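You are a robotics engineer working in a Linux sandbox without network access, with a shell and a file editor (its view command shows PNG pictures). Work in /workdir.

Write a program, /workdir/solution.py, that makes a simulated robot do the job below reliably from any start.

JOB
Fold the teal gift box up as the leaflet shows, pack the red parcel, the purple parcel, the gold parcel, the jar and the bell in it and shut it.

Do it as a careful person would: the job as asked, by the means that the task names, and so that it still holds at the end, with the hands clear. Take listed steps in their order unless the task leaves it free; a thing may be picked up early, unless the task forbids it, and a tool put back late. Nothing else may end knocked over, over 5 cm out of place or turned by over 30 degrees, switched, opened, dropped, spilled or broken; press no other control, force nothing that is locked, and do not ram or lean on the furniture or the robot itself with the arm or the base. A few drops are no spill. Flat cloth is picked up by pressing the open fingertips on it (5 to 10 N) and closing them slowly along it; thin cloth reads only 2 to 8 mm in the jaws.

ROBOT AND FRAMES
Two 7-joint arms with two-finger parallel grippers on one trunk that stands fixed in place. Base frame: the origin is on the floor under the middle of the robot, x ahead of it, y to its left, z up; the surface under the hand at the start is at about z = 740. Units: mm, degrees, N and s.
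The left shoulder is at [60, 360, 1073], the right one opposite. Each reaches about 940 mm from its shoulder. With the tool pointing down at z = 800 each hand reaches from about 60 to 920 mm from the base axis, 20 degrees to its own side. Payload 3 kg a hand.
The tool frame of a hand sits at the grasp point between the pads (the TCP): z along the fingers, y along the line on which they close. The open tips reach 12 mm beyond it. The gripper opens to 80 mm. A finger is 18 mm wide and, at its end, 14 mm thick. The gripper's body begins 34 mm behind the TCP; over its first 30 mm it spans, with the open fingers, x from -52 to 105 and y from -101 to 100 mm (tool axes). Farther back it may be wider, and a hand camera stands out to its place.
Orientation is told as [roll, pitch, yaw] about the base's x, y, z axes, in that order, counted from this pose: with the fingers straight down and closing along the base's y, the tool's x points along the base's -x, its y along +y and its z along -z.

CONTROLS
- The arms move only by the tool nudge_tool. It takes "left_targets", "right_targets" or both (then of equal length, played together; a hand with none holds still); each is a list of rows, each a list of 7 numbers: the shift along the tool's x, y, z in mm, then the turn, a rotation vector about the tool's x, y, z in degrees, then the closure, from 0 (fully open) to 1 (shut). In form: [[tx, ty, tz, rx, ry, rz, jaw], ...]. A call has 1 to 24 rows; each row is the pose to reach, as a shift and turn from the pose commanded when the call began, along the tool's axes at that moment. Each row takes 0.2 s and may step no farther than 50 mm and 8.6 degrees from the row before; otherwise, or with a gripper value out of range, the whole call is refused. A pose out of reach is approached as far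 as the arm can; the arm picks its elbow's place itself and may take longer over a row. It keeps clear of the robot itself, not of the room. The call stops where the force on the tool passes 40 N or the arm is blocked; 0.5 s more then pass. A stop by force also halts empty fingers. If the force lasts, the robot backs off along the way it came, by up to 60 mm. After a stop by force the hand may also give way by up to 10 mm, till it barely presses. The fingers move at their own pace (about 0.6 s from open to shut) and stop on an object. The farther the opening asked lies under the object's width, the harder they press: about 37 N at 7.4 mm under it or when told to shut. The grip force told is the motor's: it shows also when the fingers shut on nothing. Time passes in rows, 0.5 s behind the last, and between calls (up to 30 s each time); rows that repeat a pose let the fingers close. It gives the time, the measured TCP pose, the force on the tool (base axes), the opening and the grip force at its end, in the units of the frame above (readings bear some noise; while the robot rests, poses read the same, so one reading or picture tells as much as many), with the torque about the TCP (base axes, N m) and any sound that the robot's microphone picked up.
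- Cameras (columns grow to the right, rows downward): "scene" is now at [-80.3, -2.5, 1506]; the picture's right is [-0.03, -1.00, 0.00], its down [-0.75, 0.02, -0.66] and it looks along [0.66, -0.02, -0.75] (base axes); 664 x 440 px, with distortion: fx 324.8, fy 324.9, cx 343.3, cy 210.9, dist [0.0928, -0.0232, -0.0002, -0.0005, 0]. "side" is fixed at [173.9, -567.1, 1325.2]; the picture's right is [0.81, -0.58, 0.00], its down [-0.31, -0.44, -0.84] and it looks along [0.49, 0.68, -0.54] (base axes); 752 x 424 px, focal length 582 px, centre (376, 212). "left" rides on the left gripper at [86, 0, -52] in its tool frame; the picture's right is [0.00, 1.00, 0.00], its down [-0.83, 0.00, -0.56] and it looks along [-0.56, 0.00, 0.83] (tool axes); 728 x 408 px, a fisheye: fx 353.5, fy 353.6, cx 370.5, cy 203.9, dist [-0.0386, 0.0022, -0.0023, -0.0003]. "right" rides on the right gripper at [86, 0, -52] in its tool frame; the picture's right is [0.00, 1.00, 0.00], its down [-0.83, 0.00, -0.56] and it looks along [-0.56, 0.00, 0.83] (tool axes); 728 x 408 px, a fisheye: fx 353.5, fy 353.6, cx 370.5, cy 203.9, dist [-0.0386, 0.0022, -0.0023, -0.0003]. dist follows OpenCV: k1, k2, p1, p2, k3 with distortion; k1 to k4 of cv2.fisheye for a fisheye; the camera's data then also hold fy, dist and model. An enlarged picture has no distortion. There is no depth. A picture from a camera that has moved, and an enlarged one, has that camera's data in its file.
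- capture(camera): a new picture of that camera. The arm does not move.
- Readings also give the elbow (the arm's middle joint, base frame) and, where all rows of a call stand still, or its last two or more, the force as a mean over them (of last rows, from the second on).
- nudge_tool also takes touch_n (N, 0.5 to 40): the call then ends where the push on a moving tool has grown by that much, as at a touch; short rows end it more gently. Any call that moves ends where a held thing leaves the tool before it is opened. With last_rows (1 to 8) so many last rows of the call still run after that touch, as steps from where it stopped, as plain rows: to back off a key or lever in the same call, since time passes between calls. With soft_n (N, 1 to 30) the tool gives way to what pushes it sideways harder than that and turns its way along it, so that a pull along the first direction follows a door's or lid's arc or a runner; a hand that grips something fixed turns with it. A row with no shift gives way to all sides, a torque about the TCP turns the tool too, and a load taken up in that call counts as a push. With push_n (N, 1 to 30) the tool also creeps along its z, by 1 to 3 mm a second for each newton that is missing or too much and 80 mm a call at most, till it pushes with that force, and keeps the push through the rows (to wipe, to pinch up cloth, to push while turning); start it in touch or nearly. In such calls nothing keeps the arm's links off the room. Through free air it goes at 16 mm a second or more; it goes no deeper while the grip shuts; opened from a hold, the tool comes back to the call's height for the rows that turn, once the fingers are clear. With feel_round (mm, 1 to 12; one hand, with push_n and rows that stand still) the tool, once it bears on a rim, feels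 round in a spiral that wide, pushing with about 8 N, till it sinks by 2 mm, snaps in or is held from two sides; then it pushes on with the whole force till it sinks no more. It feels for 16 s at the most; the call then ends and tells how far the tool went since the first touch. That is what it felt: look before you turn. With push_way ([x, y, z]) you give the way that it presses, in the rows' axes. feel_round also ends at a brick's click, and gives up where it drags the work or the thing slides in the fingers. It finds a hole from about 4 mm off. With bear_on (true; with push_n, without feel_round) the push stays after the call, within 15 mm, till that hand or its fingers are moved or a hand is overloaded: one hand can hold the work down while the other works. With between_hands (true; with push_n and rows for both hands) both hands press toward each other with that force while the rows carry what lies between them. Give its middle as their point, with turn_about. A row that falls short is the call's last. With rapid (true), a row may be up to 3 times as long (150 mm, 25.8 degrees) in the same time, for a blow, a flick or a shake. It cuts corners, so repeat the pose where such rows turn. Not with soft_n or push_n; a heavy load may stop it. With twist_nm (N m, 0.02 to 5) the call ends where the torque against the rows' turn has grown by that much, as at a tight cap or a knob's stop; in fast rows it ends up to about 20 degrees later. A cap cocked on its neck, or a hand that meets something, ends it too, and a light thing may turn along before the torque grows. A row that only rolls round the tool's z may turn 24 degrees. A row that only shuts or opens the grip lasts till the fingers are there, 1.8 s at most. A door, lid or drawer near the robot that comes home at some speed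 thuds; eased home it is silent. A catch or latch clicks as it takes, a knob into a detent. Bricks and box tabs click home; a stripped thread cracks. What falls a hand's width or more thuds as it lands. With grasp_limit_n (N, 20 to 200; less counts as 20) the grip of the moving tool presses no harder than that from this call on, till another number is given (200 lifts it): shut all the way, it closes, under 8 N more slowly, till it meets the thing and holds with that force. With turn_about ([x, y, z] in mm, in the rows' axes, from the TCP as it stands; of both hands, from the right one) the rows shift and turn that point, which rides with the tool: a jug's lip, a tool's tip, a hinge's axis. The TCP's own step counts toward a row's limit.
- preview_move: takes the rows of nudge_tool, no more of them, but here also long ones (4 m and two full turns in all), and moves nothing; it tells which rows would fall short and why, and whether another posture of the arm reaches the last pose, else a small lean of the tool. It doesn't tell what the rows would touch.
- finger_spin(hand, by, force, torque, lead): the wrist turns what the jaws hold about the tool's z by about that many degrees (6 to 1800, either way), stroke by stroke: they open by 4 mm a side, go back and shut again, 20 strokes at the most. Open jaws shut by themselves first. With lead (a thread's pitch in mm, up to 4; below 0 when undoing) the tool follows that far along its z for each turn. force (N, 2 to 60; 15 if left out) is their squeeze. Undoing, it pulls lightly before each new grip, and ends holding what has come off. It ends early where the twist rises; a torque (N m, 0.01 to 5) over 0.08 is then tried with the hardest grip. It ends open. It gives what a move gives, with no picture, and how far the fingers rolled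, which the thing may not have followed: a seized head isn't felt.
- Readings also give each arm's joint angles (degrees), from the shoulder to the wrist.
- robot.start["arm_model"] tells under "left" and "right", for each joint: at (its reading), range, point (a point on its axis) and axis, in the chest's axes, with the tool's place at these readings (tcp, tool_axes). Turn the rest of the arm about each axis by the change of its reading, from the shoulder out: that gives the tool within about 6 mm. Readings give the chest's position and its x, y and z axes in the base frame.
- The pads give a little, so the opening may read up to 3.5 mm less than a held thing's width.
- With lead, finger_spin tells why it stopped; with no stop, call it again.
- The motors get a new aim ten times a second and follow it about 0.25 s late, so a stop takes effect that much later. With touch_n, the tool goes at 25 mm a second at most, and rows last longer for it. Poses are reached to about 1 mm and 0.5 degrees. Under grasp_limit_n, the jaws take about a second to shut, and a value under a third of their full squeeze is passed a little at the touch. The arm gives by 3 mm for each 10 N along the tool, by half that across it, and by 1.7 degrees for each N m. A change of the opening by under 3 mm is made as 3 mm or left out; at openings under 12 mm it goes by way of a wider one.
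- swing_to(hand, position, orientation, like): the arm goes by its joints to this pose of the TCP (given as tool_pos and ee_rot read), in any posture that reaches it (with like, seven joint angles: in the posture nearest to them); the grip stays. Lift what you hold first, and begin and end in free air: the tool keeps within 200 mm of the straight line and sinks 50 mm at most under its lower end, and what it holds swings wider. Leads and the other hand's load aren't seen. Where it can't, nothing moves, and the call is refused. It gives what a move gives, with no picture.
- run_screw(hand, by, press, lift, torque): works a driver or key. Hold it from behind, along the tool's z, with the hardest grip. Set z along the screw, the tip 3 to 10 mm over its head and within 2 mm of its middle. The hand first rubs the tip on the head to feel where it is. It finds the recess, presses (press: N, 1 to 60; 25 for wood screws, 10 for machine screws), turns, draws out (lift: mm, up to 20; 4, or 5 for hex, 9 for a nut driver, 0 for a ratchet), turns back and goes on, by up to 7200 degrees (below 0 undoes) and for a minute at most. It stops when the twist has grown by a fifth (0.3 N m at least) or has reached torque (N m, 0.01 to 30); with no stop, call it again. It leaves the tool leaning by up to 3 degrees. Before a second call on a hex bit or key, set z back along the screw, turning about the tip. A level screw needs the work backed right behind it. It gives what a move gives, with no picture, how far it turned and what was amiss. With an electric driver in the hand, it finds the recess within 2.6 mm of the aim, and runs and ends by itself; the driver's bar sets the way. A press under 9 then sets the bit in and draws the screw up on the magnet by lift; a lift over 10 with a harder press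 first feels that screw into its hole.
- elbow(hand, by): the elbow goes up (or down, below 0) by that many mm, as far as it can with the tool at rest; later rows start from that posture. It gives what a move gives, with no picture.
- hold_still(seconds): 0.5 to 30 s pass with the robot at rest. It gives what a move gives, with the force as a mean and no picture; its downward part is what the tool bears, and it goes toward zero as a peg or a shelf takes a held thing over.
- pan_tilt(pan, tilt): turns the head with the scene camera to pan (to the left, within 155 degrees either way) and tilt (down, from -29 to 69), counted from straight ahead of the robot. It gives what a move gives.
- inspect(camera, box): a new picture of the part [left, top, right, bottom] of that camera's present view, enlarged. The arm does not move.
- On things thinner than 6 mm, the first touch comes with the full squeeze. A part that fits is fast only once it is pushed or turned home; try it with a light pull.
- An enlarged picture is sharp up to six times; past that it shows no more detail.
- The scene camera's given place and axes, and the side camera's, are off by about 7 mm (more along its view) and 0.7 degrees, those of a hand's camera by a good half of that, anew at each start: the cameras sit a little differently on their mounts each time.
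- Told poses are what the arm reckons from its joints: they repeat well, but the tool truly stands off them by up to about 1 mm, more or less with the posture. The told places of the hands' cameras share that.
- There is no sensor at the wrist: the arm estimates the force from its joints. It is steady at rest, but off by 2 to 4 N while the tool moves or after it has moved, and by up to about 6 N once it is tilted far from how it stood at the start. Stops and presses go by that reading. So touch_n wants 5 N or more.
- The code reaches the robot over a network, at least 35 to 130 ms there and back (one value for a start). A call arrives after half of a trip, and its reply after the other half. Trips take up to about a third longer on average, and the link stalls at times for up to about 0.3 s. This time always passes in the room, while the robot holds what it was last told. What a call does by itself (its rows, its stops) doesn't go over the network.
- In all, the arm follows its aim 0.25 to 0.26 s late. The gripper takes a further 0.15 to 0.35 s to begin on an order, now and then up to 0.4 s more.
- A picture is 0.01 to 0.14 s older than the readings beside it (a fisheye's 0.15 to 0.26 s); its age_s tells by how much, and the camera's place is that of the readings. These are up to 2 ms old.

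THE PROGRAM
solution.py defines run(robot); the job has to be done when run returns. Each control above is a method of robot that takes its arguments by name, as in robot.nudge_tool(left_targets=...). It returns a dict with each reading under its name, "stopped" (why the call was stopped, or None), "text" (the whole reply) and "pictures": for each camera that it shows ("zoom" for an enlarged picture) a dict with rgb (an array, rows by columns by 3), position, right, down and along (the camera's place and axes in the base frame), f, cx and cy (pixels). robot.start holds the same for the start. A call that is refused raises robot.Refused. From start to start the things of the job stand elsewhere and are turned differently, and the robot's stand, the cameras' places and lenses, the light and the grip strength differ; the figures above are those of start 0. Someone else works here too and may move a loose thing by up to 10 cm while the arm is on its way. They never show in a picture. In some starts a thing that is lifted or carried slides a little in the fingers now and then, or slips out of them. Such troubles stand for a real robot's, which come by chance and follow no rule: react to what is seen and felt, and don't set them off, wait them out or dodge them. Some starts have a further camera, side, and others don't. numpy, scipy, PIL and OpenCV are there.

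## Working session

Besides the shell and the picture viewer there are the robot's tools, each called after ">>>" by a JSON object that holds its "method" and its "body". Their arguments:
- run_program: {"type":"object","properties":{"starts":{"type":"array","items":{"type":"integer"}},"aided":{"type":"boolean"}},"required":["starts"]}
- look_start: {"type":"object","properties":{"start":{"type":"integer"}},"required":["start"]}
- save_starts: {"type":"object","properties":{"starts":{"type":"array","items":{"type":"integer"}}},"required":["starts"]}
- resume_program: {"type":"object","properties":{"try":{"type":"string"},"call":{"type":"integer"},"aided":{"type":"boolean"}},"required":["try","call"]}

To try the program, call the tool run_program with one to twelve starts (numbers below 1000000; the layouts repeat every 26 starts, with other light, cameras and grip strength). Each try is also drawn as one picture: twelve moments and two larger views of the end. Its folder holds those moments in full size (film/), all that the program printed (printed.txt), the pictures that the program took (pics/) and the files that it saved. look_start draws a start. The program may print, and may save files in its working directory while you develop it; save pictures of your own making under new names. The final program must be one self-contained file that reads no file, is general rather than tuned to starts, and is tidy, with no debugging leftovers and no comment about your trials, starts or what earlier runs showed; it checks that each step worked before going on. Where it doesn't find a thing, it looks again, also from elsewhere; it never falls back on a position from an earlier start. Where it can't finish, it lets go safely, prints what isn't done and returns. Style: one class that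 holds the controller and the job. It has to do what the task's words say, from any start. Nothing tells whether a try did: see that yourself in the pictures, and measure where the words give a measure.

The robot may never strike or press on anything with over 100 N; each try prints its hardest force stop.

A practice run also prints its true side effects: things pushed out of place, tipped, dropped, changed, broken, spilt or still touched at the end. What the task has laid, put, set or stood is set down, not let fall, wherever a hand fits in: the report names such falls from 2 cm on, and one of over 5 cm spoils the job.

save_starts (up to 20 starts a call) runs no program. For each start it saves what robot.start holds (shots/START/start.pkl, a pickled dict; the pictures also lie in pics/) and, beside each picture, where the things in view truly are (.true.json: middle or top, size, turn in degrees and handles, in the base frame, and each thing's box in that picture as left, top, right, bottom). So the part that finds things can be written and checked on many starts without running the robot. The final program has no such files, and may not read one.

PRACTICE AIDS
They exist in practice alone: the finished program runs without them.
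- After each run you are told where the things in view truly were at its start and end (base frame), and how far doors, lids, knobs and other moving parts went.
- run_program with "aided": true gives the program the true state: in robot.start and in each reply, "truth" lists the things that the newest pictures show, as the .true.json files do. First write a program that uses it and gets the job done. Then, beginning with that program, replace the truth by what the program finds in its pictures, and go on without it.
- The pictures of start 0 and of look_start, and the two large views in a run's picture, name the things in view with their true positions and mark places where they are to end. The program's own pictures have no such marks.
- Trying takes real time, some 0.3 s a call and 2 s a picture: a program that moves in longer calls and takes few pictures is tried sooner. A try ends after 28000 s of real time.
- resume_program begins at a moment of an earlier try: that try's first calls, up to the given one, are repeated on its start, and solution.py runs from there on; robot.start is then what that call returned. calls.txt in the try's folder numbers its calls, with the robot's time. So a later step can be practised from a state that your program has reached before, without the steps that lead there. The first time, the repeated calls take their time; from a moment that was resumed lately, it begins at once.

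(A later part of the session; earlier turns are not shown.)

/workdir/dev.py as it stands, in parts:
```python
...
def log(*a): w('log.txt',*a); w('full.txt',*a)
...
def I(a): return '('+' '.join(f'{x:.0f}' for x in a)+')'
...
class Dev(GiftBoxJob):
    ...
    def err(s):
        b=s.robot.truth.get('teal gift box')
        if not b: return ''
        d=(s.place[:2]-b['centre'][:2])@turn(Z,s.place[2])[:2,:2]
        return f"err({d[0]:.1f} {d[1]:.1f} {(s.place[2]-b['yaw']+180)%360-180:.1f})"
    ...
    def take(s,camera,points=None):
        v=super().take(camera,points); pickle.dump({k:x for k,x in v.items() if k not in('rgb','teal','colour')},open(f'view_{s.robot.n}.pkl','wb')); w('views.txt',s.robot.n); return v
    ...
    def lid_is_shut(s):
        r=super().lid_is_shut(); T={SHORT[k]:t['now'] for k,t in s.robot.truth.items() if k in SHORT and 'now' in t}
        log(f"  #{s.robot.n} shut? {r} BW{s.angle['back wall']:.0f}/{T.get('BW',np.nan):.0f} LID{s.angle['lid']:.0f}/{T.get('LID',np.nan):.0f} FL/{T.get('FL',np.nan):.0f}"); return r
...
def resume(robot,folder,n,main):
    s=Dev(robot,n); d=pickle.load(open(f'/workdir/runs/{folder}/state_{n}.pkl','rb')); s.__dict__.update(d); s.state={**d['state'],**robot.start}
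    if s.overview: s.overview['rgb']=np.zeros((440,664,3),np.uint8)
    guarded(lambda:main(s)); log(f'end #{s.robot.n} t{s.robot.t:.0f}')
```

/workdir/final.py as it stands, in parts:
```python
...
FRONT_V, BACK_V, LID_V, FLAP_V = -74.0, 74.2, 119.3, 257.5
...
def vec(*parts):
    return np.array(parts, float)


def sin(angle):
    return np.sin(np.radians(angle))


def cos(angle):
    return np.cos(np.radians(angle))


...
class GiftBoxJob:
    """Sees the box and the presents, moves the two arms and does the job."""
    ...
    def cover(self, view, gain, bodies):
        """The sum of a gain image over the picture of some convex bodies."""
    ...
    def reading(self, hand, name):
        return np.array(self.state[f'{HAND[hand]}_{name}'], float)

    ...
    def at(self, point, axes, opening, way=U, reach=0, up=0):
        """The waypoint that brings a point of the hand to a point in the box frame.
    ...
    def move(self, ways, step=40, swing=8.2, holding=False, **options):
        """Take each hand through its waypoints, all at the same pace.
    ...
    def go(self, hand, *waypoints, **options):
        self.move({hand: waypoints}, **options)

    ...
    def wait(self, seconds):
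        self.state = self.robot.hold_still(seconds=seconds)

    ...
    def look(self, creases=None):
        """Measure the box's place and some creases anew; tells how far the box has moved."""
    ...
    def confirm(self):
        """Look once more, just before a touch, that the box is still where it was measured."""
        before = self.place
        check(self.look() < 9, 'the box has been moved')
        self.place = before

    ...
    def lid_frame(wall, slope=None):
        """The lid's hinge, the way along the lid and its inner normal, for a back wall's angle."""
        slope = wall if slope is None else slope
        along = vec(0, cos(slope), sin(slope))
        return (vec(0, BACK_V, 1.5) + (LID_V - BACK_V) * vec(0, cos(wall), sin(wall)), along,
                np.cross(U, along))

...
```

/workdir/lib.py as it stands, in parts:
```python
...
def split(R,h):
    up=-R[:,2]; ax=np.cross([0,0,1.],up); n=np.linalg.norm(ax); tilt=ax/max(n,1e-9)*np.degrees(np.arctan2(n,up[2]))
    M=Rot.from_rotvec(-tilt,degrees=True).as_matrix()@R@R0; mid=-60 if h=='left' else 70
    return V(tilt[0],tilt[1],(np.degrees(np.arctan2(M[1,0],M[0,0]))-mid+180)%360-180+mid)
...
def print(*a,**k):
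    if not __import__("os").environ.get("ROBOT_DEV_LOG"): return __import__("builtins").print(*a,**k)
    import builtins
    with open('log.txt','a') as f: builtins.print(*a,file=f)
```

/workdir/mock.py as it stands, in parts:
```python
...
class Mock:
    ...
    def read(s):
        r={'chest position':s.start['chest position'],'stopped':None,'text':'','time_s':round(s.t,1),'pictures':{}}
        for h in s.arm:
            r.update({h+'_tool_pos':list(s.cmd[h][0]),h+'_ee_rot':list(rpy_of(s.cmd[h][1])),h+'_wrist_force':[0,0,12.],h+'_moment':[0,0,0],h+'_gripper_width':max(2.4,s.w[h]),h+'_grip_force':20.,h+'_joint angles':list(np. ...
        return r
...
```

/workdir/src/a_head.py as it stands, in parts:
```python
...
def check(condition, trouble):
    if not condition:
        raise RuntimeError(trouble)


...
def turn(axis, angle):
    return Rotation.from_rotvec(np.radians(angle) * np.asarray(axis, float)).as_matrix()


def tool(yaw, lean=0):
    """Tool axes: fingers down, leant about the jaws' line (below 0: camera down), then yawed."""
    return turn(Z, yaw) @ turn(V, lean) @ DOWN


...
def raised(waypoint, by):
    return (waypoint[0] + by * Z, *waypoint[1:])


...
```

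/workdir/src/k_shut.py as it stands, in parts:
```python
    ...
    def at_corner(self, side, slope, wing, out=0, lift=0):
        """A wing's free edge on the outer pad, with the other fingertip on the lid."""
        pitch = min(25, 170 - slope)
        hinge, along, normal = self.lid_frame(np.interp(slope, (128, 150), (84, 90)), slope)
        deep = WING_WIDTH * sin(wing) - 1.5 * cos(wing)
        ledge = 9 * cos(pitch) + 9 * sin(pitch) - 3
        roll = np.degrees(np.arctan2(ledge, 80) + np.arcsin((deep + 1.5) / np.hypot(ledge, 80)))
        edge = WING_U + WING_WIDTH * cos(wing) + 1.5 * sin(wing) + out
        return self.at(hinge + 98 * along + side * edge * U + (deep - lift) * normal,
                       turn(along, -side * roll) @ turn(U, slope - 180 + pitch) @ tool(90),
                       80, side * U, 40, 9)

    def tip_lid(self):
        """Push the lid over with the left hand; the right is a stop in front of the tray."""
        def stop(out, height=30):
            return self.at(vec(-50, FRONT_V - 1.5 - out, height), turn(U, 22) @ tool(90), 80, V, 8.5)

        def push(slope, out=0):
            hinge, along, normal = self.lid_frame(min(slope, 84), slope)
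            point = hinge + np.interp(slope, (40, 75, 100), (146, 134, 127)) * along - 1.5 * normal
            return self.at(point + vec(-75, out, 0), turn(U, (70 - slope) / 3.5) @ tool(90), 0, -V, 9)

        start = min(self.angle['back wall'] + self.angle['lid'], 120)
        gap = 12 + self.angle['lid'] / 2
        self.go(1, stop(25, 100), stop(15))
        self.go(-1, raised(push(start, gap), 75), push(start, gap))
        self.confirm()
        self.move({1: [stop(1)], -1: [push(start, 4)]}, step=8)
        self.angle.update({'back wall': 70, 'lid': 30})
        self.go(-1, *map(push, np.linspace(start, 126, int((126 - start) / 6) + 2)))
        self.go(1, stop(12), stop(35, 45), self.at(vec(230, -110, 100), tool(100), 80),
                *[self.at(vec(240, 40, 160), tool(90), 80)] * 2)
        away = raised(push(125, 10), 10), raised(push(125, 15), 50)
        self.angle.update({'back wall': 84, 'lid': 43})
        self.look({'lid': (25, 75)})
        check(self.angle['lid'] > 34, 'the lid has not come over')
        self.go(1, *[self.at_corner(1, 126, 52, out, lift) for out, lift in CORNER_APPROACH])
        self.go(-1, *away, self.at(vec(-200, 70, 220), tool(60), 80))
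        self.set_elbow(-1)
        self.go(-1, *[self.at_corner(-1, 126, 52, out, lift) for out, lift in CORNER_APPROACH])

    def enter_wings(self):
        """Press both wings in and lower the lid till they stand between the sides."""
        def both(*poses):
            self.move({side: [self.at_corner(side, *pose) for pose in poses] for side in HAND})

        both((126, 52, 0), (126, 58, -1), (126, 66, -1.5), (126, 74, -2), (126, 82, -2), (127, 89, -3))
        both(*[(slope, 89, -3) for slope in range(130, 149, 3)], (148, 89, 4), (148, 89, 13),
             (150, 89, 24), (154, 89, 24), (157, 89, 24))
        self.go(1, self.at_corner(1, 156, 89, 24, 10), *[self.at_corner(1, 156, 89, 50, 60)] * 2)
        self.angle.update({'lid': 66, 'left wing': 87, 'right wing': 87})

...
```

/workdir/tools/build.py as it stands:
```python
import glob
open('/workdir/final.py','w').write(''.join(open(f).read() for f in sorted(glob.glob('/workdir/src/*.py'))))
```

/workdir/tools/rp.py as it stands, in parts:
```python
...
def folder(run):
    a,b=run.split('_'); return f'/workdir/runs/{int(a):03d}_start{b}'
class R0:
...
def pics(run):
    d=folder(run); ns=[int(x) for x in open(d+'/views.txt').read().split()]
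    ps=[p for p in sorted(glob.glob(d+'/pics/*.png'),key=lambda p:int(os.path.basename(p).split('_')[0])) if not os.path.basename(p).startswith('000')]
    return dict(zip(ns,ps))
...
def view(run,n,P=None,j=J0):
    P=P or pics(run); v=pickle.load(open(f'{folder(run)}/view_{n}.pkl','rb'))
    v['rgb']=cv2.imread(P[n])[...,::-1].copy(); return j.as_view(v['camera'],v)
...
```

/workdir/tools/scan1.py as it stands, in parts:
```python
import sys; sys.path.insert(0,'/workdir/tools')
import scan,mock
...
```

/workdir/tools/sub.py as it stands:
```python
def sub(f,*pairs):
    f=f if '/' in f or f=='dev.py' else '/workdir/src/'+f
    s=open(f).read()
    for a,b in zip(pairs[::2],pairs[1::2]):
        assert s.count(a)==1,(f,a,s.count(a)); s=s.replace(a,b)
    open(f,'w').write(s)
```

```bash
cd /workdir && ls runs/094_start7/state_* runs/094_start1029/state_* | sed 's/.*start//' | tr '\n' ' '; python - <<'E'
import pickle,numpy as np
def load(f):
    o=[]
    with open(f,'rb') as h:
        while 1:
            try:o.append(pickle.load(h))
            except EOFError: return o
import glob
for d in sorted(glob.glob('runs/094_*')+glob.glob('runs/077_*')):
    try: T=load(d+'/trace.pkl')
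    except Exception: continue
    s=''
    for n,tag,name,k,r in T:
        if tag.startswith('tip_lid') and name=='nudge_tool':
            tr={t['name'].replace('teal gift box ',''):t for t in r.get('truth') or []}
            s+=f" {tr.get('back wall',{}).get('now',np.nan):.0f}/{tr.get('lid',{}).get('now',np.nan):.0f}"
            last=tr
        if tag.startswith('enter_w'): break
    print(d,s)
print(last['lid'])
E
sed -n 30,104p src/i_lid.py
```

```text
1029/state_0.pkl 1029/state_10.pkl 1029/state_156.pkl 1029/state_18.pkl 1029/state_197.pkl 1029/state_245.pkl 1029/state_308.pkl 1029/state_31.pkl 1029/state_43.pkl 1029/state_456.pkl 1029/state_490.pkl 1029/state_502.pkl 1029/state_569.pkl 1029/state_581.pkl 1029/state_636.pkl 1029/state_662.pkl 1029/state_70.pkl 1029/state_85.pkl 1029/state_99.pkl 7/state_0.pkl 7/state_109.pkl 7/state_11.pkl 7/state_122.pkl 7/state_162.pkl 7/state_19.pkl 7/state_202.pkl 7/state_251.pkl 7/state_297.pkl 7/state_32.pkl 7/state_372.pkl 7/state_41.pkl 7/state_452.pkl 7/state_485.pkl 7/state_514.pkl 7/state_545.pkl 7/state_55.pkl 7/state_574.pkl 7/state_604.pkl 7/state_633.pkl 7/state_67.pkl 7/state_93.pkl runs/077_start1 
runs/077_start13 
runs/077_start17  39/nan nan/0 nan/0 nan/61 77/51 nan/49 80/49 nan/48
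runs/077_start19  39/nan nan/0 nan/0 nan/63 66/64 nan/58 74/56 nan/54
runs/077_start21 
runs/077_start28  40/nan nan/0 nan/0 nan/61 76/52 nan/50 80/49 nan/49
runs/077_start35 
runs/077_start36  40/nan nan/0 nan/0 nan/62 77/51 nan/50 79/49 nan/48
runs/077_start64  38/nan nan/-0 nan/-0 nan/59 80/48 nan/48 82/47 nan/47
runs/077_start72 
runs/094_start1029  39/nan nan/0 nan/0 nan/61 67/62 nan/55 76/53 nan/52
runs/094_start1036  39/nan nan/0 nan/0 nan/62 76/51 nan/50 80/50 nan/49
runs/094_start11 
runs/094_start14  39/nan nan/0 nan/0 nan/62 78/50 nan/48 80/48 nan/48
runs/094_start16 
runs/094_start18  40/nan nan/0 nan/0 nan/61 75/53 nan/51 78/50 nan/50
runs/094_start24  38/nan nan/-0 nan/-0 nan/62 66/63 nan/54 76/54 nan/52
runs/094_start3  40/nan nan/0 nan/0 nan/61 77/51 nan/50 80/49 nan/49
runs/094_start53  39/nan nan/0 nan/0 nan/62 77/51 nan/50 79/50 nan/49
runs/094_start6  39/nan nan/0 nan/0 nan/62 74/54 nan/51 78/51 nan/50
runs/094_start7  39/nan nan/0 nan/0 nan/67 61/68 nan/63 72/59 nan/57
runs/094_start8  39/nan nan/0 nan/0 nan/62 77/51 nan/49 79/49 nan/49
{'name': 'teal gift box lid', 'centre': [586.0, 150.0, 840.0], 'moves': 'turns', 'axis': [0.01, -1.0, 0.0], 'pivot': [629.0, 151.0, 786.0], 'now': 48.7, 'shut_open': [90.0, 0.0]}
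        pivot, box, _ = self.at(vec(0, FRONT_V - 1.5, 0), np.eye(3), 0, up=TIP)
        tip = box @ turn(U, angle) @ box.T
        shift = vec(min(500 - self.place[0], 0) * angle / 42, 0, 1.5 * min(angle, 14))
        return pivot + tip @ (waypoint[0] - pivot) + shift, tip @ waypoint[1], waypoint[2]

    def raise_back(self):
        """Tip the tray so that the flap can be pinched, and lift the lid by it as the tray sinks."""
        wall, flap = self.angle['back wall'], self.angle['flap']
        tips = np.linspace(0, max(42 - wall, 0), 11)
        try:
            self.go(1, *[self.tipped(self.at_front(1, 12, 0), tip) for tip in tips], holding=True)
            self.go(-1, *[self.tipped(self.at_flap(wall, flap, opening, out), tips[-1]) for opening, out
                          in ((80, 75), (80, 19), (0, 19), (0, 19), (0, 19))])
            check(1.2 < self.opening(-1) < 6, 'the flap is not in the grip')
        except RuntimeError:
            self.back_off(-1)
            if self.opening(1) > 7:
                self.go(1, self.at_front(1, 14, 0), self.at_front(1, 11, 0), step=10, swing=4)
            raise
        self.move({1: [self.tipped(self.at_front(1, 12 - (tip == 0), 0), tip) for tip in tips[::-1]],
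                   -1: [self.tipped(self.at_flap(angle, flap, 0), tip)
                        for angle, tip in zip(np.linspace(wall, 62, 11), tips[::-1])]})
        self.angle['back wall'] = 40
        self.sweep(-1, lambda angle: self.at_flap(angle, flap, 0), 62, 94, 3)
        self.sweep(-1, lambda angle: self.at_flap(angle, flap, 0), 94, 59)

    def sweep(self, hand, pose, start, end, dwell=0):
        """Carry a pinched panel through an arc, and let the crease set there."""
        angles = np.linspace(start, end, int(abs(end - start) / 7.3) + 2)
        self.go(hand, *[pose(angle) for angle in angles[1:]], holding=True)
        check(self.opening(hand) > 1, 'the card has slipped out')
        if dwell:
            self.wait(dwell)

    def fold_wing(self, side, rest):
        """Pinch a wing, fold it over and bring it back to where it stays."""
        def pose(angle, opening=0, out=17):
            return self.at_wing(side, 49, angle, opening, out)

        start = self.angle[f'{HAND[side]} wing']
        self.go(side, raised(pose(start, 70, 80), 55), raised(pose(start, 70, 48), 18),
                raised(pose(start, 70), 6), pose(start, 70), *[pose(start)] * 3)
        check(1.2 < self.opening(side) < 6, 'the wing is not in the grip')
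        self.angle[f'{HAND[side]} wing'] = 52
        self.sweep(side, pose, start, 94, 3)
        self.sweep(side, pose, 94, rest)

    def fold_lid(self):
        """Bend the back wall up and fold the flap and both wings; one hand always holds the lid."""
        folds = dict.fromkeys(('flap', 'left wing', 'right wing'), (0, 76))
        self.settle(LIDDING)
        if self.angle['back wall']:
            self.hover({1: self.at_front(1, 110, 30)}, {'back wall': (0, 60), **folds})
        self.go(-1, self.at(vec(-250, min(150, 650 - self.place[0]), 240), tool(150), 80))
        self.set_elbow(-1)
        self.take_tray(1, 12)
        self.raise_back()
        flap, self.angle['flap'] = self.angle['flap'], 60
        self.sweep(-1, lambda angle: self.at_flap(59, angle, 0), flap, 108, 3)
        self.sweep(-1, lambda angle: self.at_flap(59, angle, 0), 108, 62)
        self.sweep(-1, lambda wall: self.at_flap(wall, 62, 0), 59, 49)
        self.go(1, *[self.at_front(1, height, 40) for height in (11, 11, 85)],
                self.at(vec(220, 0, 170), tool(150, -20), 70))
        self.set_elbow(1)
        self.fold_wing(1, 53)
        self.go(-1, self.at_flap(49, 62, 30), self.at_flap(49, 62, 30), self.at_flap(49, 62, 30, 60),
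                self.at(vec(-230, 150, 250), tool(60), 70))
        self.set_elbow(-1)
        self.fold_wing(-1, 78)
        self.go(-1, *[self.at_wing(-1, 49, 78, 50, out) for out in (17, 17, 60)],
                self.at(vec(-250, 100, 270), tool(20), 70))
        self.go(1, *[self.at_wing(1, 45, 53, opening, out)
                     for opening, out in ((0, 17), (30, 17), (30, 17), (30, 70))])
        self.hover({1: self.at(vec(150, -40, 170), tool(140), 60)}, {'back wall': (20, 60), **folds})
        check(min(self.angle[name] for name in folds) > 35, 'the flap or a wing has not stayed folded')
```

```bash
cd /workdir && grep -E 'sweep|raise_back|fold_lid' runs/094_start11/full.txt | cut -c1-170 | sed 's/q([^)]*)//' | head -24
cat > solution.py <<'E'
import sys; sys.path.insert(0,'/workdir')
from dev import *
def st(s,tag=''):
    s.take('scene'); t=s.robot.truth; b=t['teal gift box']; lid=t['lid']
    q=(np.array(lid['pivot'])-vec(*b['centre']))@turn(Z,b['yaw'])
    p=(s.reading(-1,'tool_pos')-vec(*s.place[:2],740))@turn(Z,s.place[2])
    log(tag,f"BW~{np.degrees(np.arctan2(q[2],q[1]-74.2)):.0f}/{t['back wall']['now']:.0f} LID{lid['now']:.0f} hinge{I(q)} L{I(p)} F{I(s.reading(-1,'wrist_force')@turn(Z,s.place[2]))} {s.err()} z{b['centre'][2]:.0f}")
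def main(s):
    self=s
    s.lid_is_shut()
    def stop(out, height=30):
        return self.at(vec(-50, FRONT_V - 1.5 - out, height), turn(U, 22) @ tool(90), 80, V, 8.5)
    def push(slope, out=0, d=None):
        hinge, along, normal = self.lid_frame(min(slope, 84), slope)
        point = hinge + (d or np.interp(slope, (40, 75, 90, 106,114,126), (146, 134, 120, 106,106,122))) * along - 1.5 * normal
        return self.at(point + vec(-75, out, 0), turn(U, (70 - slope) / 3.5) @ tool(90), 0, -V, 9)
    start = min(self.angle['back wall'] + self.angle['lid'], 120)
    gap = 12 + self.angle['lid'] / 2
    self.go(1, stop(25, 100), stop(15))
    self.go(-1, raised(push(start, gap), 75), push(start, gap))
    self.move({1: [stop(1)], -1: [push(start, 4)]}, step=8)
    for a in np.linspace(start, 126, int((126 - start) / 6) + 2):
        s.go(-1,push(a)); st(s,f'{a:.0f}')
    self.go(1, stop(12)); st(s,'off')
    s.wait(2); st(s,'wait')
def run(robot): resume(robot,'094_start7',452,main)
E
```

```text
#260 t399 fold_lid 
#268 t413 fold_lid:1213 L(-251 107 253) F(0 1 -0) w80.0 g0  LB88 LS92 LW0 LF90 BW-0
#279 t425 raise_back:1170 R(64 -128 43) F(1 2 0) w9.2 g22  RF90 IW98 FW90 WT82 RS92 LW0 RB89 LF90 BW-1
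#280 t430 raise_back:1171 L(-88 149 262) F(0 -1 3) w2.8 g22  RF90 FW90 IW98 WT82 FL-1 RS92 LW0 LID1 RB89
#281 t432 raise_back:1179 L(-90 173 187) F(-0 2 2) w2.8 g22  R(61 -71 26) F(-1 -3 2) w9.2 g22 q(52 48 2 97 6 29 -39) RF90 IW98 FW90 WT83 FL-2 RS92 
#282 t434 raise_back:1183 L(-90 59 210) F(-1 3 0) w2.8 g22  RF90 IW98 FW90 WT83 FL-3 RS92 LW0 LID10 RB89
#283 t438 raise_back:1183 L(-90 60 211) F(-1 2 1) w2.8 g22  R(61 -70 25) F(-1 -3 3) w9.2 g22 q(52 48 2 97 6 29 -39) RF90 IW98 FW90 WT83 FL-3 RS92 
#284 t439 raise_back:1184 L(-91 182 181) F(-0 -0 3) w2.8 g22  RF90 IW98 FW90 WT83 FL-1 RS92 LW0 LID3 RB89
#285 t443 fold_lid:1218 L(-90 144 165) F(1 2 4) w2.8 g22  RF90 IW98 FW90 WT83 LW0 FL106 RS92 LID6 RB89
#286 t446 fold_lid:1218 L(-90 144 165) F(0 2 3) w2.8 g22  R(61 -70 25) F(-1 -1 2) w9.2 g22 q(52 48 2 97 6 29 -39) RF90 IW98 FW90 WT83 LW0 FL106 R
#287 t448 fold_lid:1219 L(-90 155 181) F(-1 -1 1) w2.8 g22  RF90 IW98 FW90 WT83 LW0 FL60 RS92 LID4 RB89
#288 t449 fold_lid:1220 L(-90 185 164) F(-2 2 3) w2.8 g22  RF90 IW98 FW90 WT83 LW0 FL61 RS92 LID2 RB89
#289 t452 fold_lid:1221 R(224 -2 182) F(-1 -0 -0) w70.4 g0  LW0 FL61 LID2 LB89 RS92 RW0 BW48 RB89 RF90
#294 t471 fold_lid:1225 L(-230 150 262) F(1 -0 -0) w69.7 g0  RW52 RB89 LID1 FL59 BW48 RS92 LW0 RF90 LB89
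#299 t488 fold_lid:1229 L(-250 100 282) F(0 0 1) w69.9 g0  RW52 RB89 LID2 FL59 BW46 RS92 LW52 RF90 LB89
#300 t490 fold_lid:1231 R(165 129 149) F(-1 2 0) w29.7 g0  RW52 RB89 FL59 LID0 RS92 BW40 LW52 RF90 WT82
```

>>> {"method": "resume_program", "body": {"try": "094_start7", "call": 452, "aided": true}}

```text
start 7: the program ran to its end; ended at 735 s after 46 calls; force stops 1, the hardest at 40 N; side effects: wish box lid is still touched; wish bell was dropped, not set down; bell was let fall 6 cm into its place; picture: runs/095_start7/film.png
truly, at the start (base frame, mm): teal gift box middle [666.0, 207.0, 741.0], turned -28.0 degrees; red parcel middle [825.0, -292.0, 757.0], turned -111.0 degrees; teal gift box inside top [667.0, 208.0, 743.0], turned -28.0 degrees; purple parcel middle [653.0, -138.0, 757.0], turned -75.0 degrees; gold parcel middle [894.0, -152.0, 757.0], turned -103.0 degrees; jar middle [559.0, -95.0, 756.0], turned 145.0 degrees; bell middle [614.0, -244.0, 757.0], turned -4.0 degrees; yellow seat middle [603.0, -395.0, 751.0], turned 3.0 degrees; red saddle middle [698.0, -395.0, 760.0], turned -5.0 degrees; teal gift box front wall middle [621.0, 121.0, 741.0], turned to -0.0 degrees (shut 90.0, open 0.0); teal gift box wall top middle [608.0, 98.0, 741.0], turned to -0.0 degrees (shut 90.0, open 0.0); teal gift box back wall middle [712.0, 292.0, 741.0], turned to -0.0 degrees (shut 90.0, open 0.0); teal gift box left side middle [539.0, 274.0, 741.0], turned to 0.0 degrees (shut 90.0, open 0.0); teal gift box inner wall middle [596.0, 76.0, 741.0], turned to 0.0 degrees (shut 90.0, open 0.0); teal gift box left front ear middle [492.0, 187.0, 741.0], turned to -0.0 degrees (shut 90.0, open 0.0); red wheel with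 axle middle [618.0, -520.0, 768.0], turned -69.0 degrees
truly, at the end (base frame, mm): teal gift box middle [592.0, 143.0, 741.0], turned -89.0 degrees; red parcel middle [597.0, 225.0, 760.0], turned -179.0 degrees; teal gift box inside top [594.0, 143.0, 743.0], turned -89.0 degrees; purple parcel middle [597.0, 175.0, 760.0], turned -179.0 degrees; gold parcel middle [597.0, 76.0, 760.0], turned -180.0 degrees; jar middle [572.0, 128.0, 759.0], turned 168.0 degrees; bell middle [620.0, 135.0, 756.0], turned -19.0 degrees; teal gift box left front ear middle [521.0, 235.0, 763.0], turned to 89.6 degrees (shut 90.0, open 0.0); teal gift box front wall middle [518.0, 142.0, 764.0], turned to 89.4 degrees (shut 90.0, open 0.0); teal gift box inner wall middle [525.0, 143.0, 766.0], turned to 98.3 degrees (shut 90.0, open 0.0); teal gift box wall top middle [521.0, 142.0, 787.0], turned to 80.7 degrees (shut 90.0, open 0.0); teal gift box lid flap middle [583.0, 143.0, 883.0], turned to 59.2 degrees (shut 90.0, open 0.0); teal gift box left lid wing middle [632.0, 271.0, 826.0], turned to 51.8 degrees (shut 90.0, open 0.0); teal gift box lid middle [646.0, 144.0, 833.0], turned to 71.5 degrees (shut 90.0, open 0.0); teal gift box left side middle [591.0, 264.0, 764.0], turned to 91.6 degrees (shut 90.0, open 0.0); teal gift box left back ear middle [662.0, 239.0, 763.0], turned to 89.3 degrees (shut 90.0, open 0.0)
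truly, parts that move: teal gift box front wall turns from 90 (shut) to 0 (open) degrees: -0 at the start, -0.2 to 91.3 on the way, 89.4 at the end; teal gift box wall top turns from 90 (shut) to 0 (open) degrees: -0 at the start, -0.1 to 99.3 on the way, 80.7 at the end; teal gift box back wall turns from 90 (shut) to 0 (open) degrees: -0 at the start, -1.6 to 48.1 on the way, 37.9 at the end; teal gift box left side turns from 90 (shut) to 0 (open) degrees: 0 at the start, 0 to 159.1 on the way, 91.6 at the end; teal gift box inner wall turns from 90 (shut) to 0 (open) degrees: 0 at the start, 0 to 110.1 on the way, 98.3 at the end; teal gift box left front ear turns from 90 (shut) to 0 (open) degrees: -0 at the start, -73.5 to 157.8 on the way, 89.6 at the end; teal gift box left lid wing turns from 90 (shut) to 0 (open) degrees: 0 at the start, 0 to 93.6 on the way, 51.8 at the end; teal gift box left back ear turns from 90 (shut) to 0 (open) degrees: 0 at the start, -73.5 to 169.7 on the way, 89.3 at the end
```

```bash
cd /workdir; cat $(ls -d runs/* | tail -1)/log.txt | cut -c1-170
```

```text
  #457 conf (593 145 -89) d(0 -0 0) sh0.53 err(-2.1 -0.3 -0.4) 
  #459 shut? False BW37/38 LID1/-0 FL/59
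38 BW~39/38 LID-0 hinge(1 109 28) L(-75 234 132) F(-0 -3 -1) err(-2.2 -0.1 -0.4) z741
44 BW~41/38 LID0 hinge(1 108 29) L(-75 221 146) F(-2 -3 -0) err(-2.2 -0.1 -0.4) z741
50 BW~47/38 LID0 hinge(1 105 33) L(-75 206 158) F(-1 -2 -2) err(-2.2 -0.1 -0.4) z741
55 BW~53/38 LID1 hinge(1 101 36) L(-75 190 168) F(-1 -0 -1) err(-2.2 -0.1 -0.4) z741
61 BW~60/38 LID2 hinge(1 97 39) L(-75 173 175) F(0 0 -1) err(-2.2 -0.1 -0.4) z741
67 BW~65/38 LID3 hinge(1 93 41) L(-74 155 182) F(-1 -0 -2) err(-2.2 -0.1 -0.4) z741
73 BW~69/38 LID5 hinge(1 90 42) L(-75 138 188) F(-0 2 5) err(-2.2 -0.1 -0.4) z741
79 BW~73/38 LID8 hinge(1 87 43) L(-75 121 192) F(-0 2 10) err(-2.2 -0.1 -0.4) z741
85 BW~72/38 LID14 hinge(1 88 43) L(-75 105 194) F(1 3 16) err(-2.2 0.9 -0.4) z741
91 BW~47/38 LID53 hinge(1 105 33) L(-75 90 182) F(0 -1 9) err(-2.2 0.9 -0.4) z741
97 BW~41/38 LID67 hinge(1 109 30) L(-75 78 174) F(1 -1 5) err(-2.2 0.9 -0.4) z741
102 BW~36/38 LID77 hinge(1 111 27) L(-75 68 167) F(-1 -1 6) err(-2.2 0.9 -0.4) z741
108 BW~35/38 LID83 hinge(1 112 26) L(-75 58 160) F(0 -2 4) err(-2.2 0.9 -0.4) z741
114 BW~36/38 LID86 hinge(1 111 27) L(-75 49 156) F(0 -0 2) err(-2.2 0.9 -0.4) z741
120 BW~48/38 LID78 hinge(1 105 34) L(-75 35 157) F(-0 -0 0) err(-2.2 0.9 -0.4) z741
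126 BW~59/38 LID72 hinge(1 98 39) L(-74 21 156) F(-1 -1 0) err(-2.2 0.9 -0.4) z741
off BW~59/38 LID72 hinge(1 98 39) L(-75 21 156) F(-1 -1 0) err(-2.2 0.9 -0.4) z741
wait BW~59/38 LID72 hinge(1 98 39) L(-75 21 156) F(-1 -2 1) err(-2.2 0.9 -0.4) z741
end #498 t735
```

```bash
cd /workdir && python - <<'E'
s=open('solution.py').read()
a=s.index('    def push('); b=s.index('def run(')
s=s[:a]+'''    bend=self.angle['lid']
    def push(slope):
        hinge, along, normal = self.lid_frame(min(slope - bend, 86), slope)
        lean = (70 - slope) / 3.5
        down = max(slope, 90 + lean)
        depth = np.interp(slope, (52, 95, 126), (6, 20, 14))
        point = hinge + (FLAP_V - LID_V) * along - 1.5 * normal - depth * vec(0, cos(down), sin(down))
        return self.at(point - 75 * U, turn(U, lean) @ tool(90), 0, -V, 9)
    start = min(self.angle['back wall'] + self.angle['lid'], 120)-6
    self.go(1, stop(25, 100), stop(15))
    self.go(-1, raised(push(start), 75), push(start))
    self.go(1,stop(1))
    for a in [*np.linspace(start, 138, int((138 - start) / 7) + 2)]:
        s.go(-1,push(a)); st(s,f'{a:.0f}')
    s.wait(2); st(s,'wait')
    s.go(-1,push(126)); st(s,'126')
    self.go(1, stop(12)); st(s,'off')
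    s.wait(2); st(s,'wait')
'''+s[b:]
open('solution.py','w').write(s)
E
```

```text
(no output)
```

>>> {"method": "resume_program", "body": {"try": "094_start7", "call": 452, "aided": true}}

```text
start 7: the program ran to its end; ended at 740 s after 52 calls; force stops 0; side effects: wish box lid is still touched; wish bell was dropped, not set down; bell was let fall 6 cm into its place; picture: runs/096_start7/film.png
truly, at the start (base frame, mm): teal gift box middle [666.0, 207.0, 741.0], turned -28.0 degrees; red parcel middle [825.0, -292.0, 757.0], turned -111.0 degrees; teal gift box inside top [667.0, 208.0, 743.0], turned -28.0 degrees; purple parcel middle [653.0, -138.0, 757.0], turned -75.0 degrees; gold parcel middle [894.0, -152.0, 757.0], turned -103.0 degrees; jar middle [559.0, -95.0, 756.0], turned 145.0 degrees; bell middle [614.0, -244.0, 757.0], turned -4.0 degrees; yellow seat middle [603.0, -395.0, 751.0], turned 3.0 degrees; red saddle middle [698.0, -395.0, 760.0], turned -5.0 degrees; teal gift box front wall middle [621.0, 121.0, 741.0], turned to -0.0 degrees (shut 90.0, open 0.0); teal gift box wall top middle [608.0, 98.0, 741.0], turned to -0.0 degrees (shut 90.0, open 0.0); teal gift box back wall middle [712.0, 292.0, 741.0], turned to -0.0 degrees (shut 90.0, open 0.0); teal gift box left side middle [539.0, 274.0, 741.0], turned to 0.0 degrees (shut 90.0, open 0.0); teal gift box inner wall middle [596.0, 76.0, 741.0], turned to 0.0 degrees (shut 90.0, open 0.0); teal gift box left front ear middle [492.0, 187.0, 741.0], turned to -0.0 degrees (shut 90.0, open 0.0); red wheel with axle middle [618.0, -520.0, 768.0], turned -69.0 degrees
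truly, at the end (base frame, mm): teal gift box middle [592.0, 143.0, 741.0], turned -89.0 degrees; red parcel middle [596.0, 225.0, 760.0], turned -179.0 degrees; teal gift box inside top [593.0, 143.0, 743.0], turned -89.0 degrees; purple parcel middle [596.0, 175.0, 760.0], turned -179.0 degrees; gold parcel middle [597.0, 76.0, 760.0], turned -179.0 degrees; jar middle [572.0, 127.0, 759.0], turned 168.0 degrees; bell middle [620.0, 135.0, 756.0], turned -18.0 degrees; teal gift box front wall middle [517.0, 142.0, 764.0], turned to 89.4 degrees (shut 90.0, open 0.0); teal gift box inner wall middle [524.0, 142.0, 766.0], turned to 98.3 degrees (shut 90.0, open 0.0); teal gift box wall top middle [521.0, 142.0, 787.0], turned to 80.7 degrees (shut 90.0, open 0.0); teal gift box left lid wing middle [613.0, 271.0, 839.0], turned to 51.8 degrees (shut 90.0, open 0.0); teal gift box lid flap middle [572.0, 143.0, 901.0], turned to 58.9 degrees (shut 90.0, open 0.0); teal gift box lid middle [628.0, 144.0, 844.0], turned to 34.3 degrees (shut 90.0, open 0.0); teal gift box left side middle [590.0, 264.0, 764.0], turned to 91.6 degrees (shut 90.0, open 0.0); teal gift box left back ear middle [661.0, 240.0, 763.0], turned to 90.0 degrees (shut 90.0, open 0.0); teal gift box back wall middle [666.0, 145.0, 764.0], turned to 89.3 degrees (shut 90.0, open 0.0)
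truly, parts that move: teal gift box front wall turns from 90 (shut) to 0 (open) degrees: -0 at the start, -0 to 89.5 on the way, 89.4 at the end; teal gift box wall top turns from 90 (shut) to 0 (open) degrees: -0 at the start, -0 to 80.7 on the way, 80.7 at the end; teal gift box back wall turns from 90 (shut) to 0 (open) degrees: -0 at the start, -0 to 90.6 on the way, 89.3 at the end; teal gift box left side turns from 90 (shut) to 0 (open) degrees: 0 at the start, 0 to 91.6 on the way, 91.6 at the end; teal gift box inner wall turns from 90 (shut) to 0 (open) degrees: 0 at the start, 0 to 98.3 on the way, 98.3 at the end; teal gift box left front ear turns from 90 (shut) to 0 (open) degrees: -0 at the start, -0 to -0 on the way, -0 at the end; teal gift box right side turns from 90 (shut) to 0 (open) degrees: 91.3 at the start, 91.3 to 91.3 on the way, 91.3 at the end; teal gift box right front ear turns from 90 (shut) to 0 (open) degrees: 89.6 at the start, 89.6 to 89.6 on the way, 89.6 at the end
```

```bash
cd /workdir; cat $(ls -d runs/* | tail -1)/log.txt | cut -c1-170
```

```text
  #457 conf (593 145 -89) d(0 -0 0) sh0.53 err(-2.2 -0.3 -0.4) 
  #459 shut? False BW37/38 LID1/-0 FL/59
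32 BW~35/38 LID-0 hinge(-0 112 26) L(-75 240 106) F(-1 -2 1) err(-2.2 0.8 -0.4) z741
38 BW~40/39 LID-0 hinge(-0 109 29) L(-76 228 122) F(1 -2 1) err(-2.2 0.8 -0.4) z741
45 BW~43/43 LID0 hinge(-0 107 31) L(-76 214 139) F(-1 1 0) err(-2.2 0.8 -0.4) z741
52 BW~51/50 LID1 hinge(-0 103 35) L(-76 199 152) F(-0 -0 1) err(-2.2 0.8 -0.4) z741
58 BW~57/56 LID2 hinge(-0 99 38) L(-75 182 163) F(0 -2 -1) err(-2.2 0.8 -0.4) z741
65 BW~63/62 LID3 hinge(-0 95 40) L(-75 163 172) F(1 2 2) err(-2.2 0.8 -0.4) z741
72 BW~68/68 LID4 hinge(-0 91 42) L(-76 144 176) F(-2 2 1) err(-2.2 0.8 -0.4) z741
78 BW~74/73 LID5 hinge(-0 87 44) L(-75 123 180) F(-2 1 2) err(-2.2 0.8 -0.4) z741
85 BW~80/80 LID6 hinge(0 82 45) L(-75 102 180) F(-0 -1 -0) err(-2.2 0.8 -0.4) z741
91 BW~85/84 LID6 hinge(0 78 45) L(-75 87 179) F(0 0 -1) err(-2.2 0.8 -0.4) z741
98 BW~89/89 LID7 hinge(0 75 45) L(-75 74 177) F(0 1 0) err(-2.2 0.8 -0.4) z741
105 BW~91/91 LID11 hinge(-1 73 45) L(-75 60 175) F(-1 2 -1) err(-2.2 0.8 -0.4) z741
111 BW~91/91 LID18 hinge(-1 73 45) L(-75 47 172) F(-1 4 0) err(-2.2 0.8 -0.4) z742
118 BW~90/91 LID24 hinge(-1 74 45) L(-75 34 167) F(-1 4 -1) err(-2.2 1.8 -0.4) z742
125 BW~90/91 LID31 hinge(-1 74 45) L(-75 21 160) F(-1 2 -0) err(-2.2 1.8 -0.4) z741
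131 BW~90/91 LID38 hinge(-1 74 45) L(-75 10 151) F(-2 -0 0) err(-2.2 1.8 -0.4) z741
138 BW~91/91 LID45 hinge(-1 73 45) L(-74 -1 141) F(2 1 2) err(-2.2 0.8 -0.4) z741
wait BW~91/91 LID45 hinge(-1 73 45) L(-75 -0 141) F(0 0 3) err(-2.2 0.8 -0.4) z741
126 BW~90/89 LID34 hinge(-1 74 45) L(-75 18 159) F(1 -1 -2) err(-2.2 0.8 -0.4) z741
off BW~90/89 LID34 hinge(-1 74 45) L(-75 19 159) F(-1 -2 -1) err(-2.2 0.8 -0.4) z741
wait BW~90/89 LID34 hinge(-1 74 45) L(-75 19 159) F(-0 -2 -1) err(-2.2 0.8 -0.4) z741
end #504 t740
```

```bash
cd /workdir && python - <<'E'
import sys; sys.path.insert(0,'/workdir/tools')
from sub import sub
s=open('src/k_shut.py').read()
a=s.index("        def push(slope, out=0):"); b=s.index("        self.go(1, *[self.at_corner(1, 126, 52")
sub('k_shut.py',s[a:b],'''        def push(slope):
            hinge, along, normal = self.lid_frame(min(slope - bend, 90), slope)
            lean = (70 - slope) / 3.5
            up = max(slope, 90 + lean)
            depth = np.interp(slope, (52, 95, 126), (6, 20, 14)) * vec(0, cos(up), sin(up))
            point = hinge + (FLAP_V - LID_V) * along - 1.5 * normal - depth - 75 * U
            return self.at(point, turn(U, lean) @ tool(90), 0, -V, 9)

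        bend = np.clip(self.angle['lid'], 0, 46)
        start = min(self.angle['back wall'] + bend, 126) - 7
        self.go(1, stop(25, 100), stop(15))
        self.go(-1, raised(push(start), 75), push(start))
        self.confirm()
        self.go(1, stop(1), step=8)
        self.angle.update({'back wall': 70, 'lid': 30})
        self.go(-1, *map(push, np.linspace(start, 142, int((142 - start) / 6) + 2)))
        self.wait(2)
        self.go(-1, push(134), push(126))
        self.go(1, stop(12), stop(35, 45), self.at(vec(230, -110, 100), tool(100), 80),
                *[self.at(vec(240, 40, 160), tool(90), 80)] * 2)
        away = raised(push(124), 20), raised(push(122), 60)
        self.angle.update({'back wall': min(126 - bend, 89), 'lid': max(bend, 37)})
        self.look({'lid': (20, 75)})
        check(self.angle['back wall'] + self.angle['lid'] > 118, 'the lid has not come over')
''')
sub('k_shut.py',"self.lid_frame(np.interp(slope, (128, 150), (84, 90)), slope)","self.lid_frame(min(self.angle['back wall'] + (slope - 126) / 2, 90), slope)")
sub('k_shut.py',"self.angle.update({'lid': 66, 'left wing'","self.angle.update({'back wall': 90, 'lid': 66, 'left wing'")
E
cat tools/rp.py
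```

```text
"""Offline replay helpers: load(run, look_n) -> job, views ; draw(job, views) -> image"""
import sys,glob,pickle,os,re
sys.path.insert(0,'/workdir')
import numpy as np, cv2, importlib
import final
from final import *
np.set_printoptions(precision=1,suppress=True,linewidth=200)
def folder(run):
    a,b=run.split('_'); return f'/workdir/runs/{int(a):03d}_start{b}'
class R0:
    start=pickle.load(open(sorted(glob.glob('/workdir/shots/*/start.pkl'))[0],'rb'))
def pics(run):
    d=folder(run); ns=[int(x) for x in open(d+'/views.txt').read().split()]
    ps=[p for p in sorted(glob.glob(d+'/pics/*.png'),key=lambda p:int(os.path.basename(p).split('_')[0])) if not os.path.basename(p).startswith('000')]
    return dict(zip(ns,ps))
J0=GiftBoxJob(R0)
def view(run,n,P=None,j=J0):
    P=P or pics(run); v=pickle.load(open(f'{folder(run)}/view_{n}.pkl','rb'))
    v['rgb']=cv2.imread(P[n])[...,::-1].copy(); return j.as_view(v['camera'],v)
def load(run,n):
    P=pics(run); j=GiftBoxJob(R0)
    j.place,j.angle,j.mount,creases,truth,*t=pickle.load(open(f'{folder(run)}/look_{n}.pkl','rb'))
    if t: J0.tint=j.tint=t[0]
    views=[view(run,n,P)]; k=n+1
    while k in P and re.search('left|right',os.path.basename(P[k])): views.append(view(run,k,P)); k+=1
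    return j,views,creases,truth
def draw(j,views,name,scale=1):
    out=[]
    for v in views:
        im=np.ascontiguousarray(v['rgb'][...,::-1]); fr=j.frames(j.place,j.angle)
        idx,p,a=j.edges(v,fr); g=j.offsets(v,p,a,3); px=j.project(v,p)
        for q,x in zip(px,g): cv2.circle(im,tuple(int(c) for c in q),2,(0,255,0) if abs(x)<1.5 else (0,0,255),-1)
        cv2.putText(im,f"{(abs(g)<1.5).sum()}/{len(g)}",(5,20),0,0.7,(255,255,255),2)
        out.append(cv2.resize(im,None,fx=408*scale/im.shape[0],fy=408*scale/im.shape[0],interpolation=cv2.INTER_AREA))
    im=np.hstack(out)
    if name: cv2.imwrite(name,im)
    return im
if __name__=='__main__':
    rows=[]
    for a in sys.argv[1:]:
        run,n=a.split(':'); j,views,creases,truth=load(run,int(n)); sh=j.match_box(views,creases or {}); print(a,sh,j.place,{k:round(v) for k,v in j.angle.items() if k in('back wall','lid','flap','left wing','right wing')})
        rows.append(draw(j,views,None,0.8))
    W=max(r.shape[1] for r in rows); cv2.imwrite('/workdir/view/rp.png',np.vstack([np.pad(r,((0,0),(0,W-r.shape[1]),(0,0))) for r in rows]))
```

```bash
cd /workdir && python tools/build.py && cat > /tmp/st.py <<'E'
import sys; sys.path.insert(0,'/workdir/tools')
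from rp import *
import time
def trace(d):
    o=[]
    with open(d+'/trace.pkl','rb') as h:
        while 1:
            try:o.append(pickle.load(h))
            except EOFError: return o
def cases(runs):
    for run in runs:
        d=folder(run); T=trace(d); P=pics(run); looks=[int(x) for x in open(d+'/looks.txt').read().split()]
        for i,(n,tag,name,k,r) in enumerate(T):
            if tag.startswith('lid_is_shut') and name=='inspect':
                conf=min(l for l in looks if l>n); prev=max(l for l in looks if l<n)
                j=GiftBoxJob(R0); _,_,j.mount,_,truth,*t=pickle.load(open(f'{d}/look_{conf}.pkl','rb'))
                j.place,j.angle=pickle.load(open(f'{d}/look_{prev}.pkl','rb'))[:2]
                if t: j.tint=t[0]
                views=[view(run,m,P,j) for m in range(n,conf) if m in P][:3]
                sc=[m for m in P if 'scene' in P[m] and n<m<n+9]
                b=truth['teal gift box']; lid=truth['lid']; q=(np.array(lid['pivot'])-vec(*b['centre']))@turn(Z,b['yaw'])
                yield run,n,j,views,(view(run,sc[0],P,j) if sc else None),vec(*b['centre'][:2],b['yaw']),np.degrees(np.arctan2(q[2],q[1]-74.2))-1,lid['now']
def est(self,views):
    gains=[np.interp(v['teal'][..., 1], (-0.25, -0.1, 0.2, 0.35), (-1, -0.2, -0.2, 1)) for v in views]
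    def score(stance):
        self.angle={**self.angle,**dict(zip(('back wall','lid'),stance))}
        panels=self.panels(self.place)
        return sum(self.cover(v,g,panels)*(np.linalg.norm(v['position']-panels[0][0])/v['f'])**2 for v,g in zip(views,gains))
    self.angle.update({'flap':60,'left wing':54,'right wing':54})
    best=max(((w,l) for w in range(36,91,9) for l in range(0,97,8)),key=score)
    return best
if __name__=='__main__':
  for run,n,j,views,scene,place,w,l in cases(['94_7','94_1029','94_8','94_18','94_24','77_19','94_1036']):
    t=time.time(); e=est(j,views); print(run,n,'off',j.place-place,f'true {w:.0f}/{l:.0f} est',e,f'{time.time()-t:.1f}s',scene is not None)
E
python /tmp/st.py
```

```text
94_7 459 off [ 0.1 -0.7  0.4] true 39/0 est (36, 8) 0.2s False
94_7 487 off [ 4.1 -1.7  2.1] true 42/37 est (54, 24) 0.2s True
94_7 517 off [ 3.3 -2.3  1.6] true 42/38 est (63, 16) 0.2s True
94_7 547 off [ 3.  -2.5 -0.7] true 43/41 est (45, 40) 0.2s False
94_7 577 off [ 3.8 -3.  -0.4] true 43/41 est (54, 32) 0.2s True
94_7 606 off [ 2.5 -2.2  1. ] true 44/41 est (54, 32) 0.2s True
94_1029 463 off [ 0.8  2.1 -0.5] true 39/0 est (36, 8) 0.2s False
94_1029 492 off [ 40.1 -13.7   7. ] true 42/33 est (81, 0) 0.2s True
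94_1029 541 off [-1.2  3.   0. ] true 82/33 est (36, 40) 0.2s True
94_1029 571 off [ 20.8 -10.    1.1] true 43/38 est (81, 0) 0.2s True
94_1029 610 off [-0.2  4.   0. ] true 66/38 est (36, 48) 0.2s False
94_1029 638 off [ 0.7 -1.9  1. ] true 44/40 est (45, 40) 0.2s False
94_8 432 off [0.3 1.3 0.2] true 39/0 est (36, 8) 0.2s False
94_8 477 off [ 5.8 -4.3  0.5] true 85/93 est (90, 80) 0.2s False
94_18 454 off [-0.3  0.5 -0.1] true 40/0 est (36, 8) 0.2s False
94_18 499 off [4.4 0.  0.2] true 87/92 est (90, 88) 0.2s False
94_24 466 off [ 0.3  0.7 -0.5] true 37/-0 est (36, 0) 0.2s False
94_24 511 off [4.7 1.7 0. ] true 87/94 est (90, 80) 0.2s False
77_19 473 off [-0.4 -0.6  0.1] true 39/0 est (36, 8) 0.2s True
77_19 523 off [8.1 0.7 0.5] true 85/94 est (90, 80) 0.2s False
94_1036 449 off [ 2.4  0.9 -0.1] true 39/0 est (36, 8) 0.2s False
94_1036 494 off [5.9 5.  0.1] true 87/94 est (90, 96) 0.2s False
```

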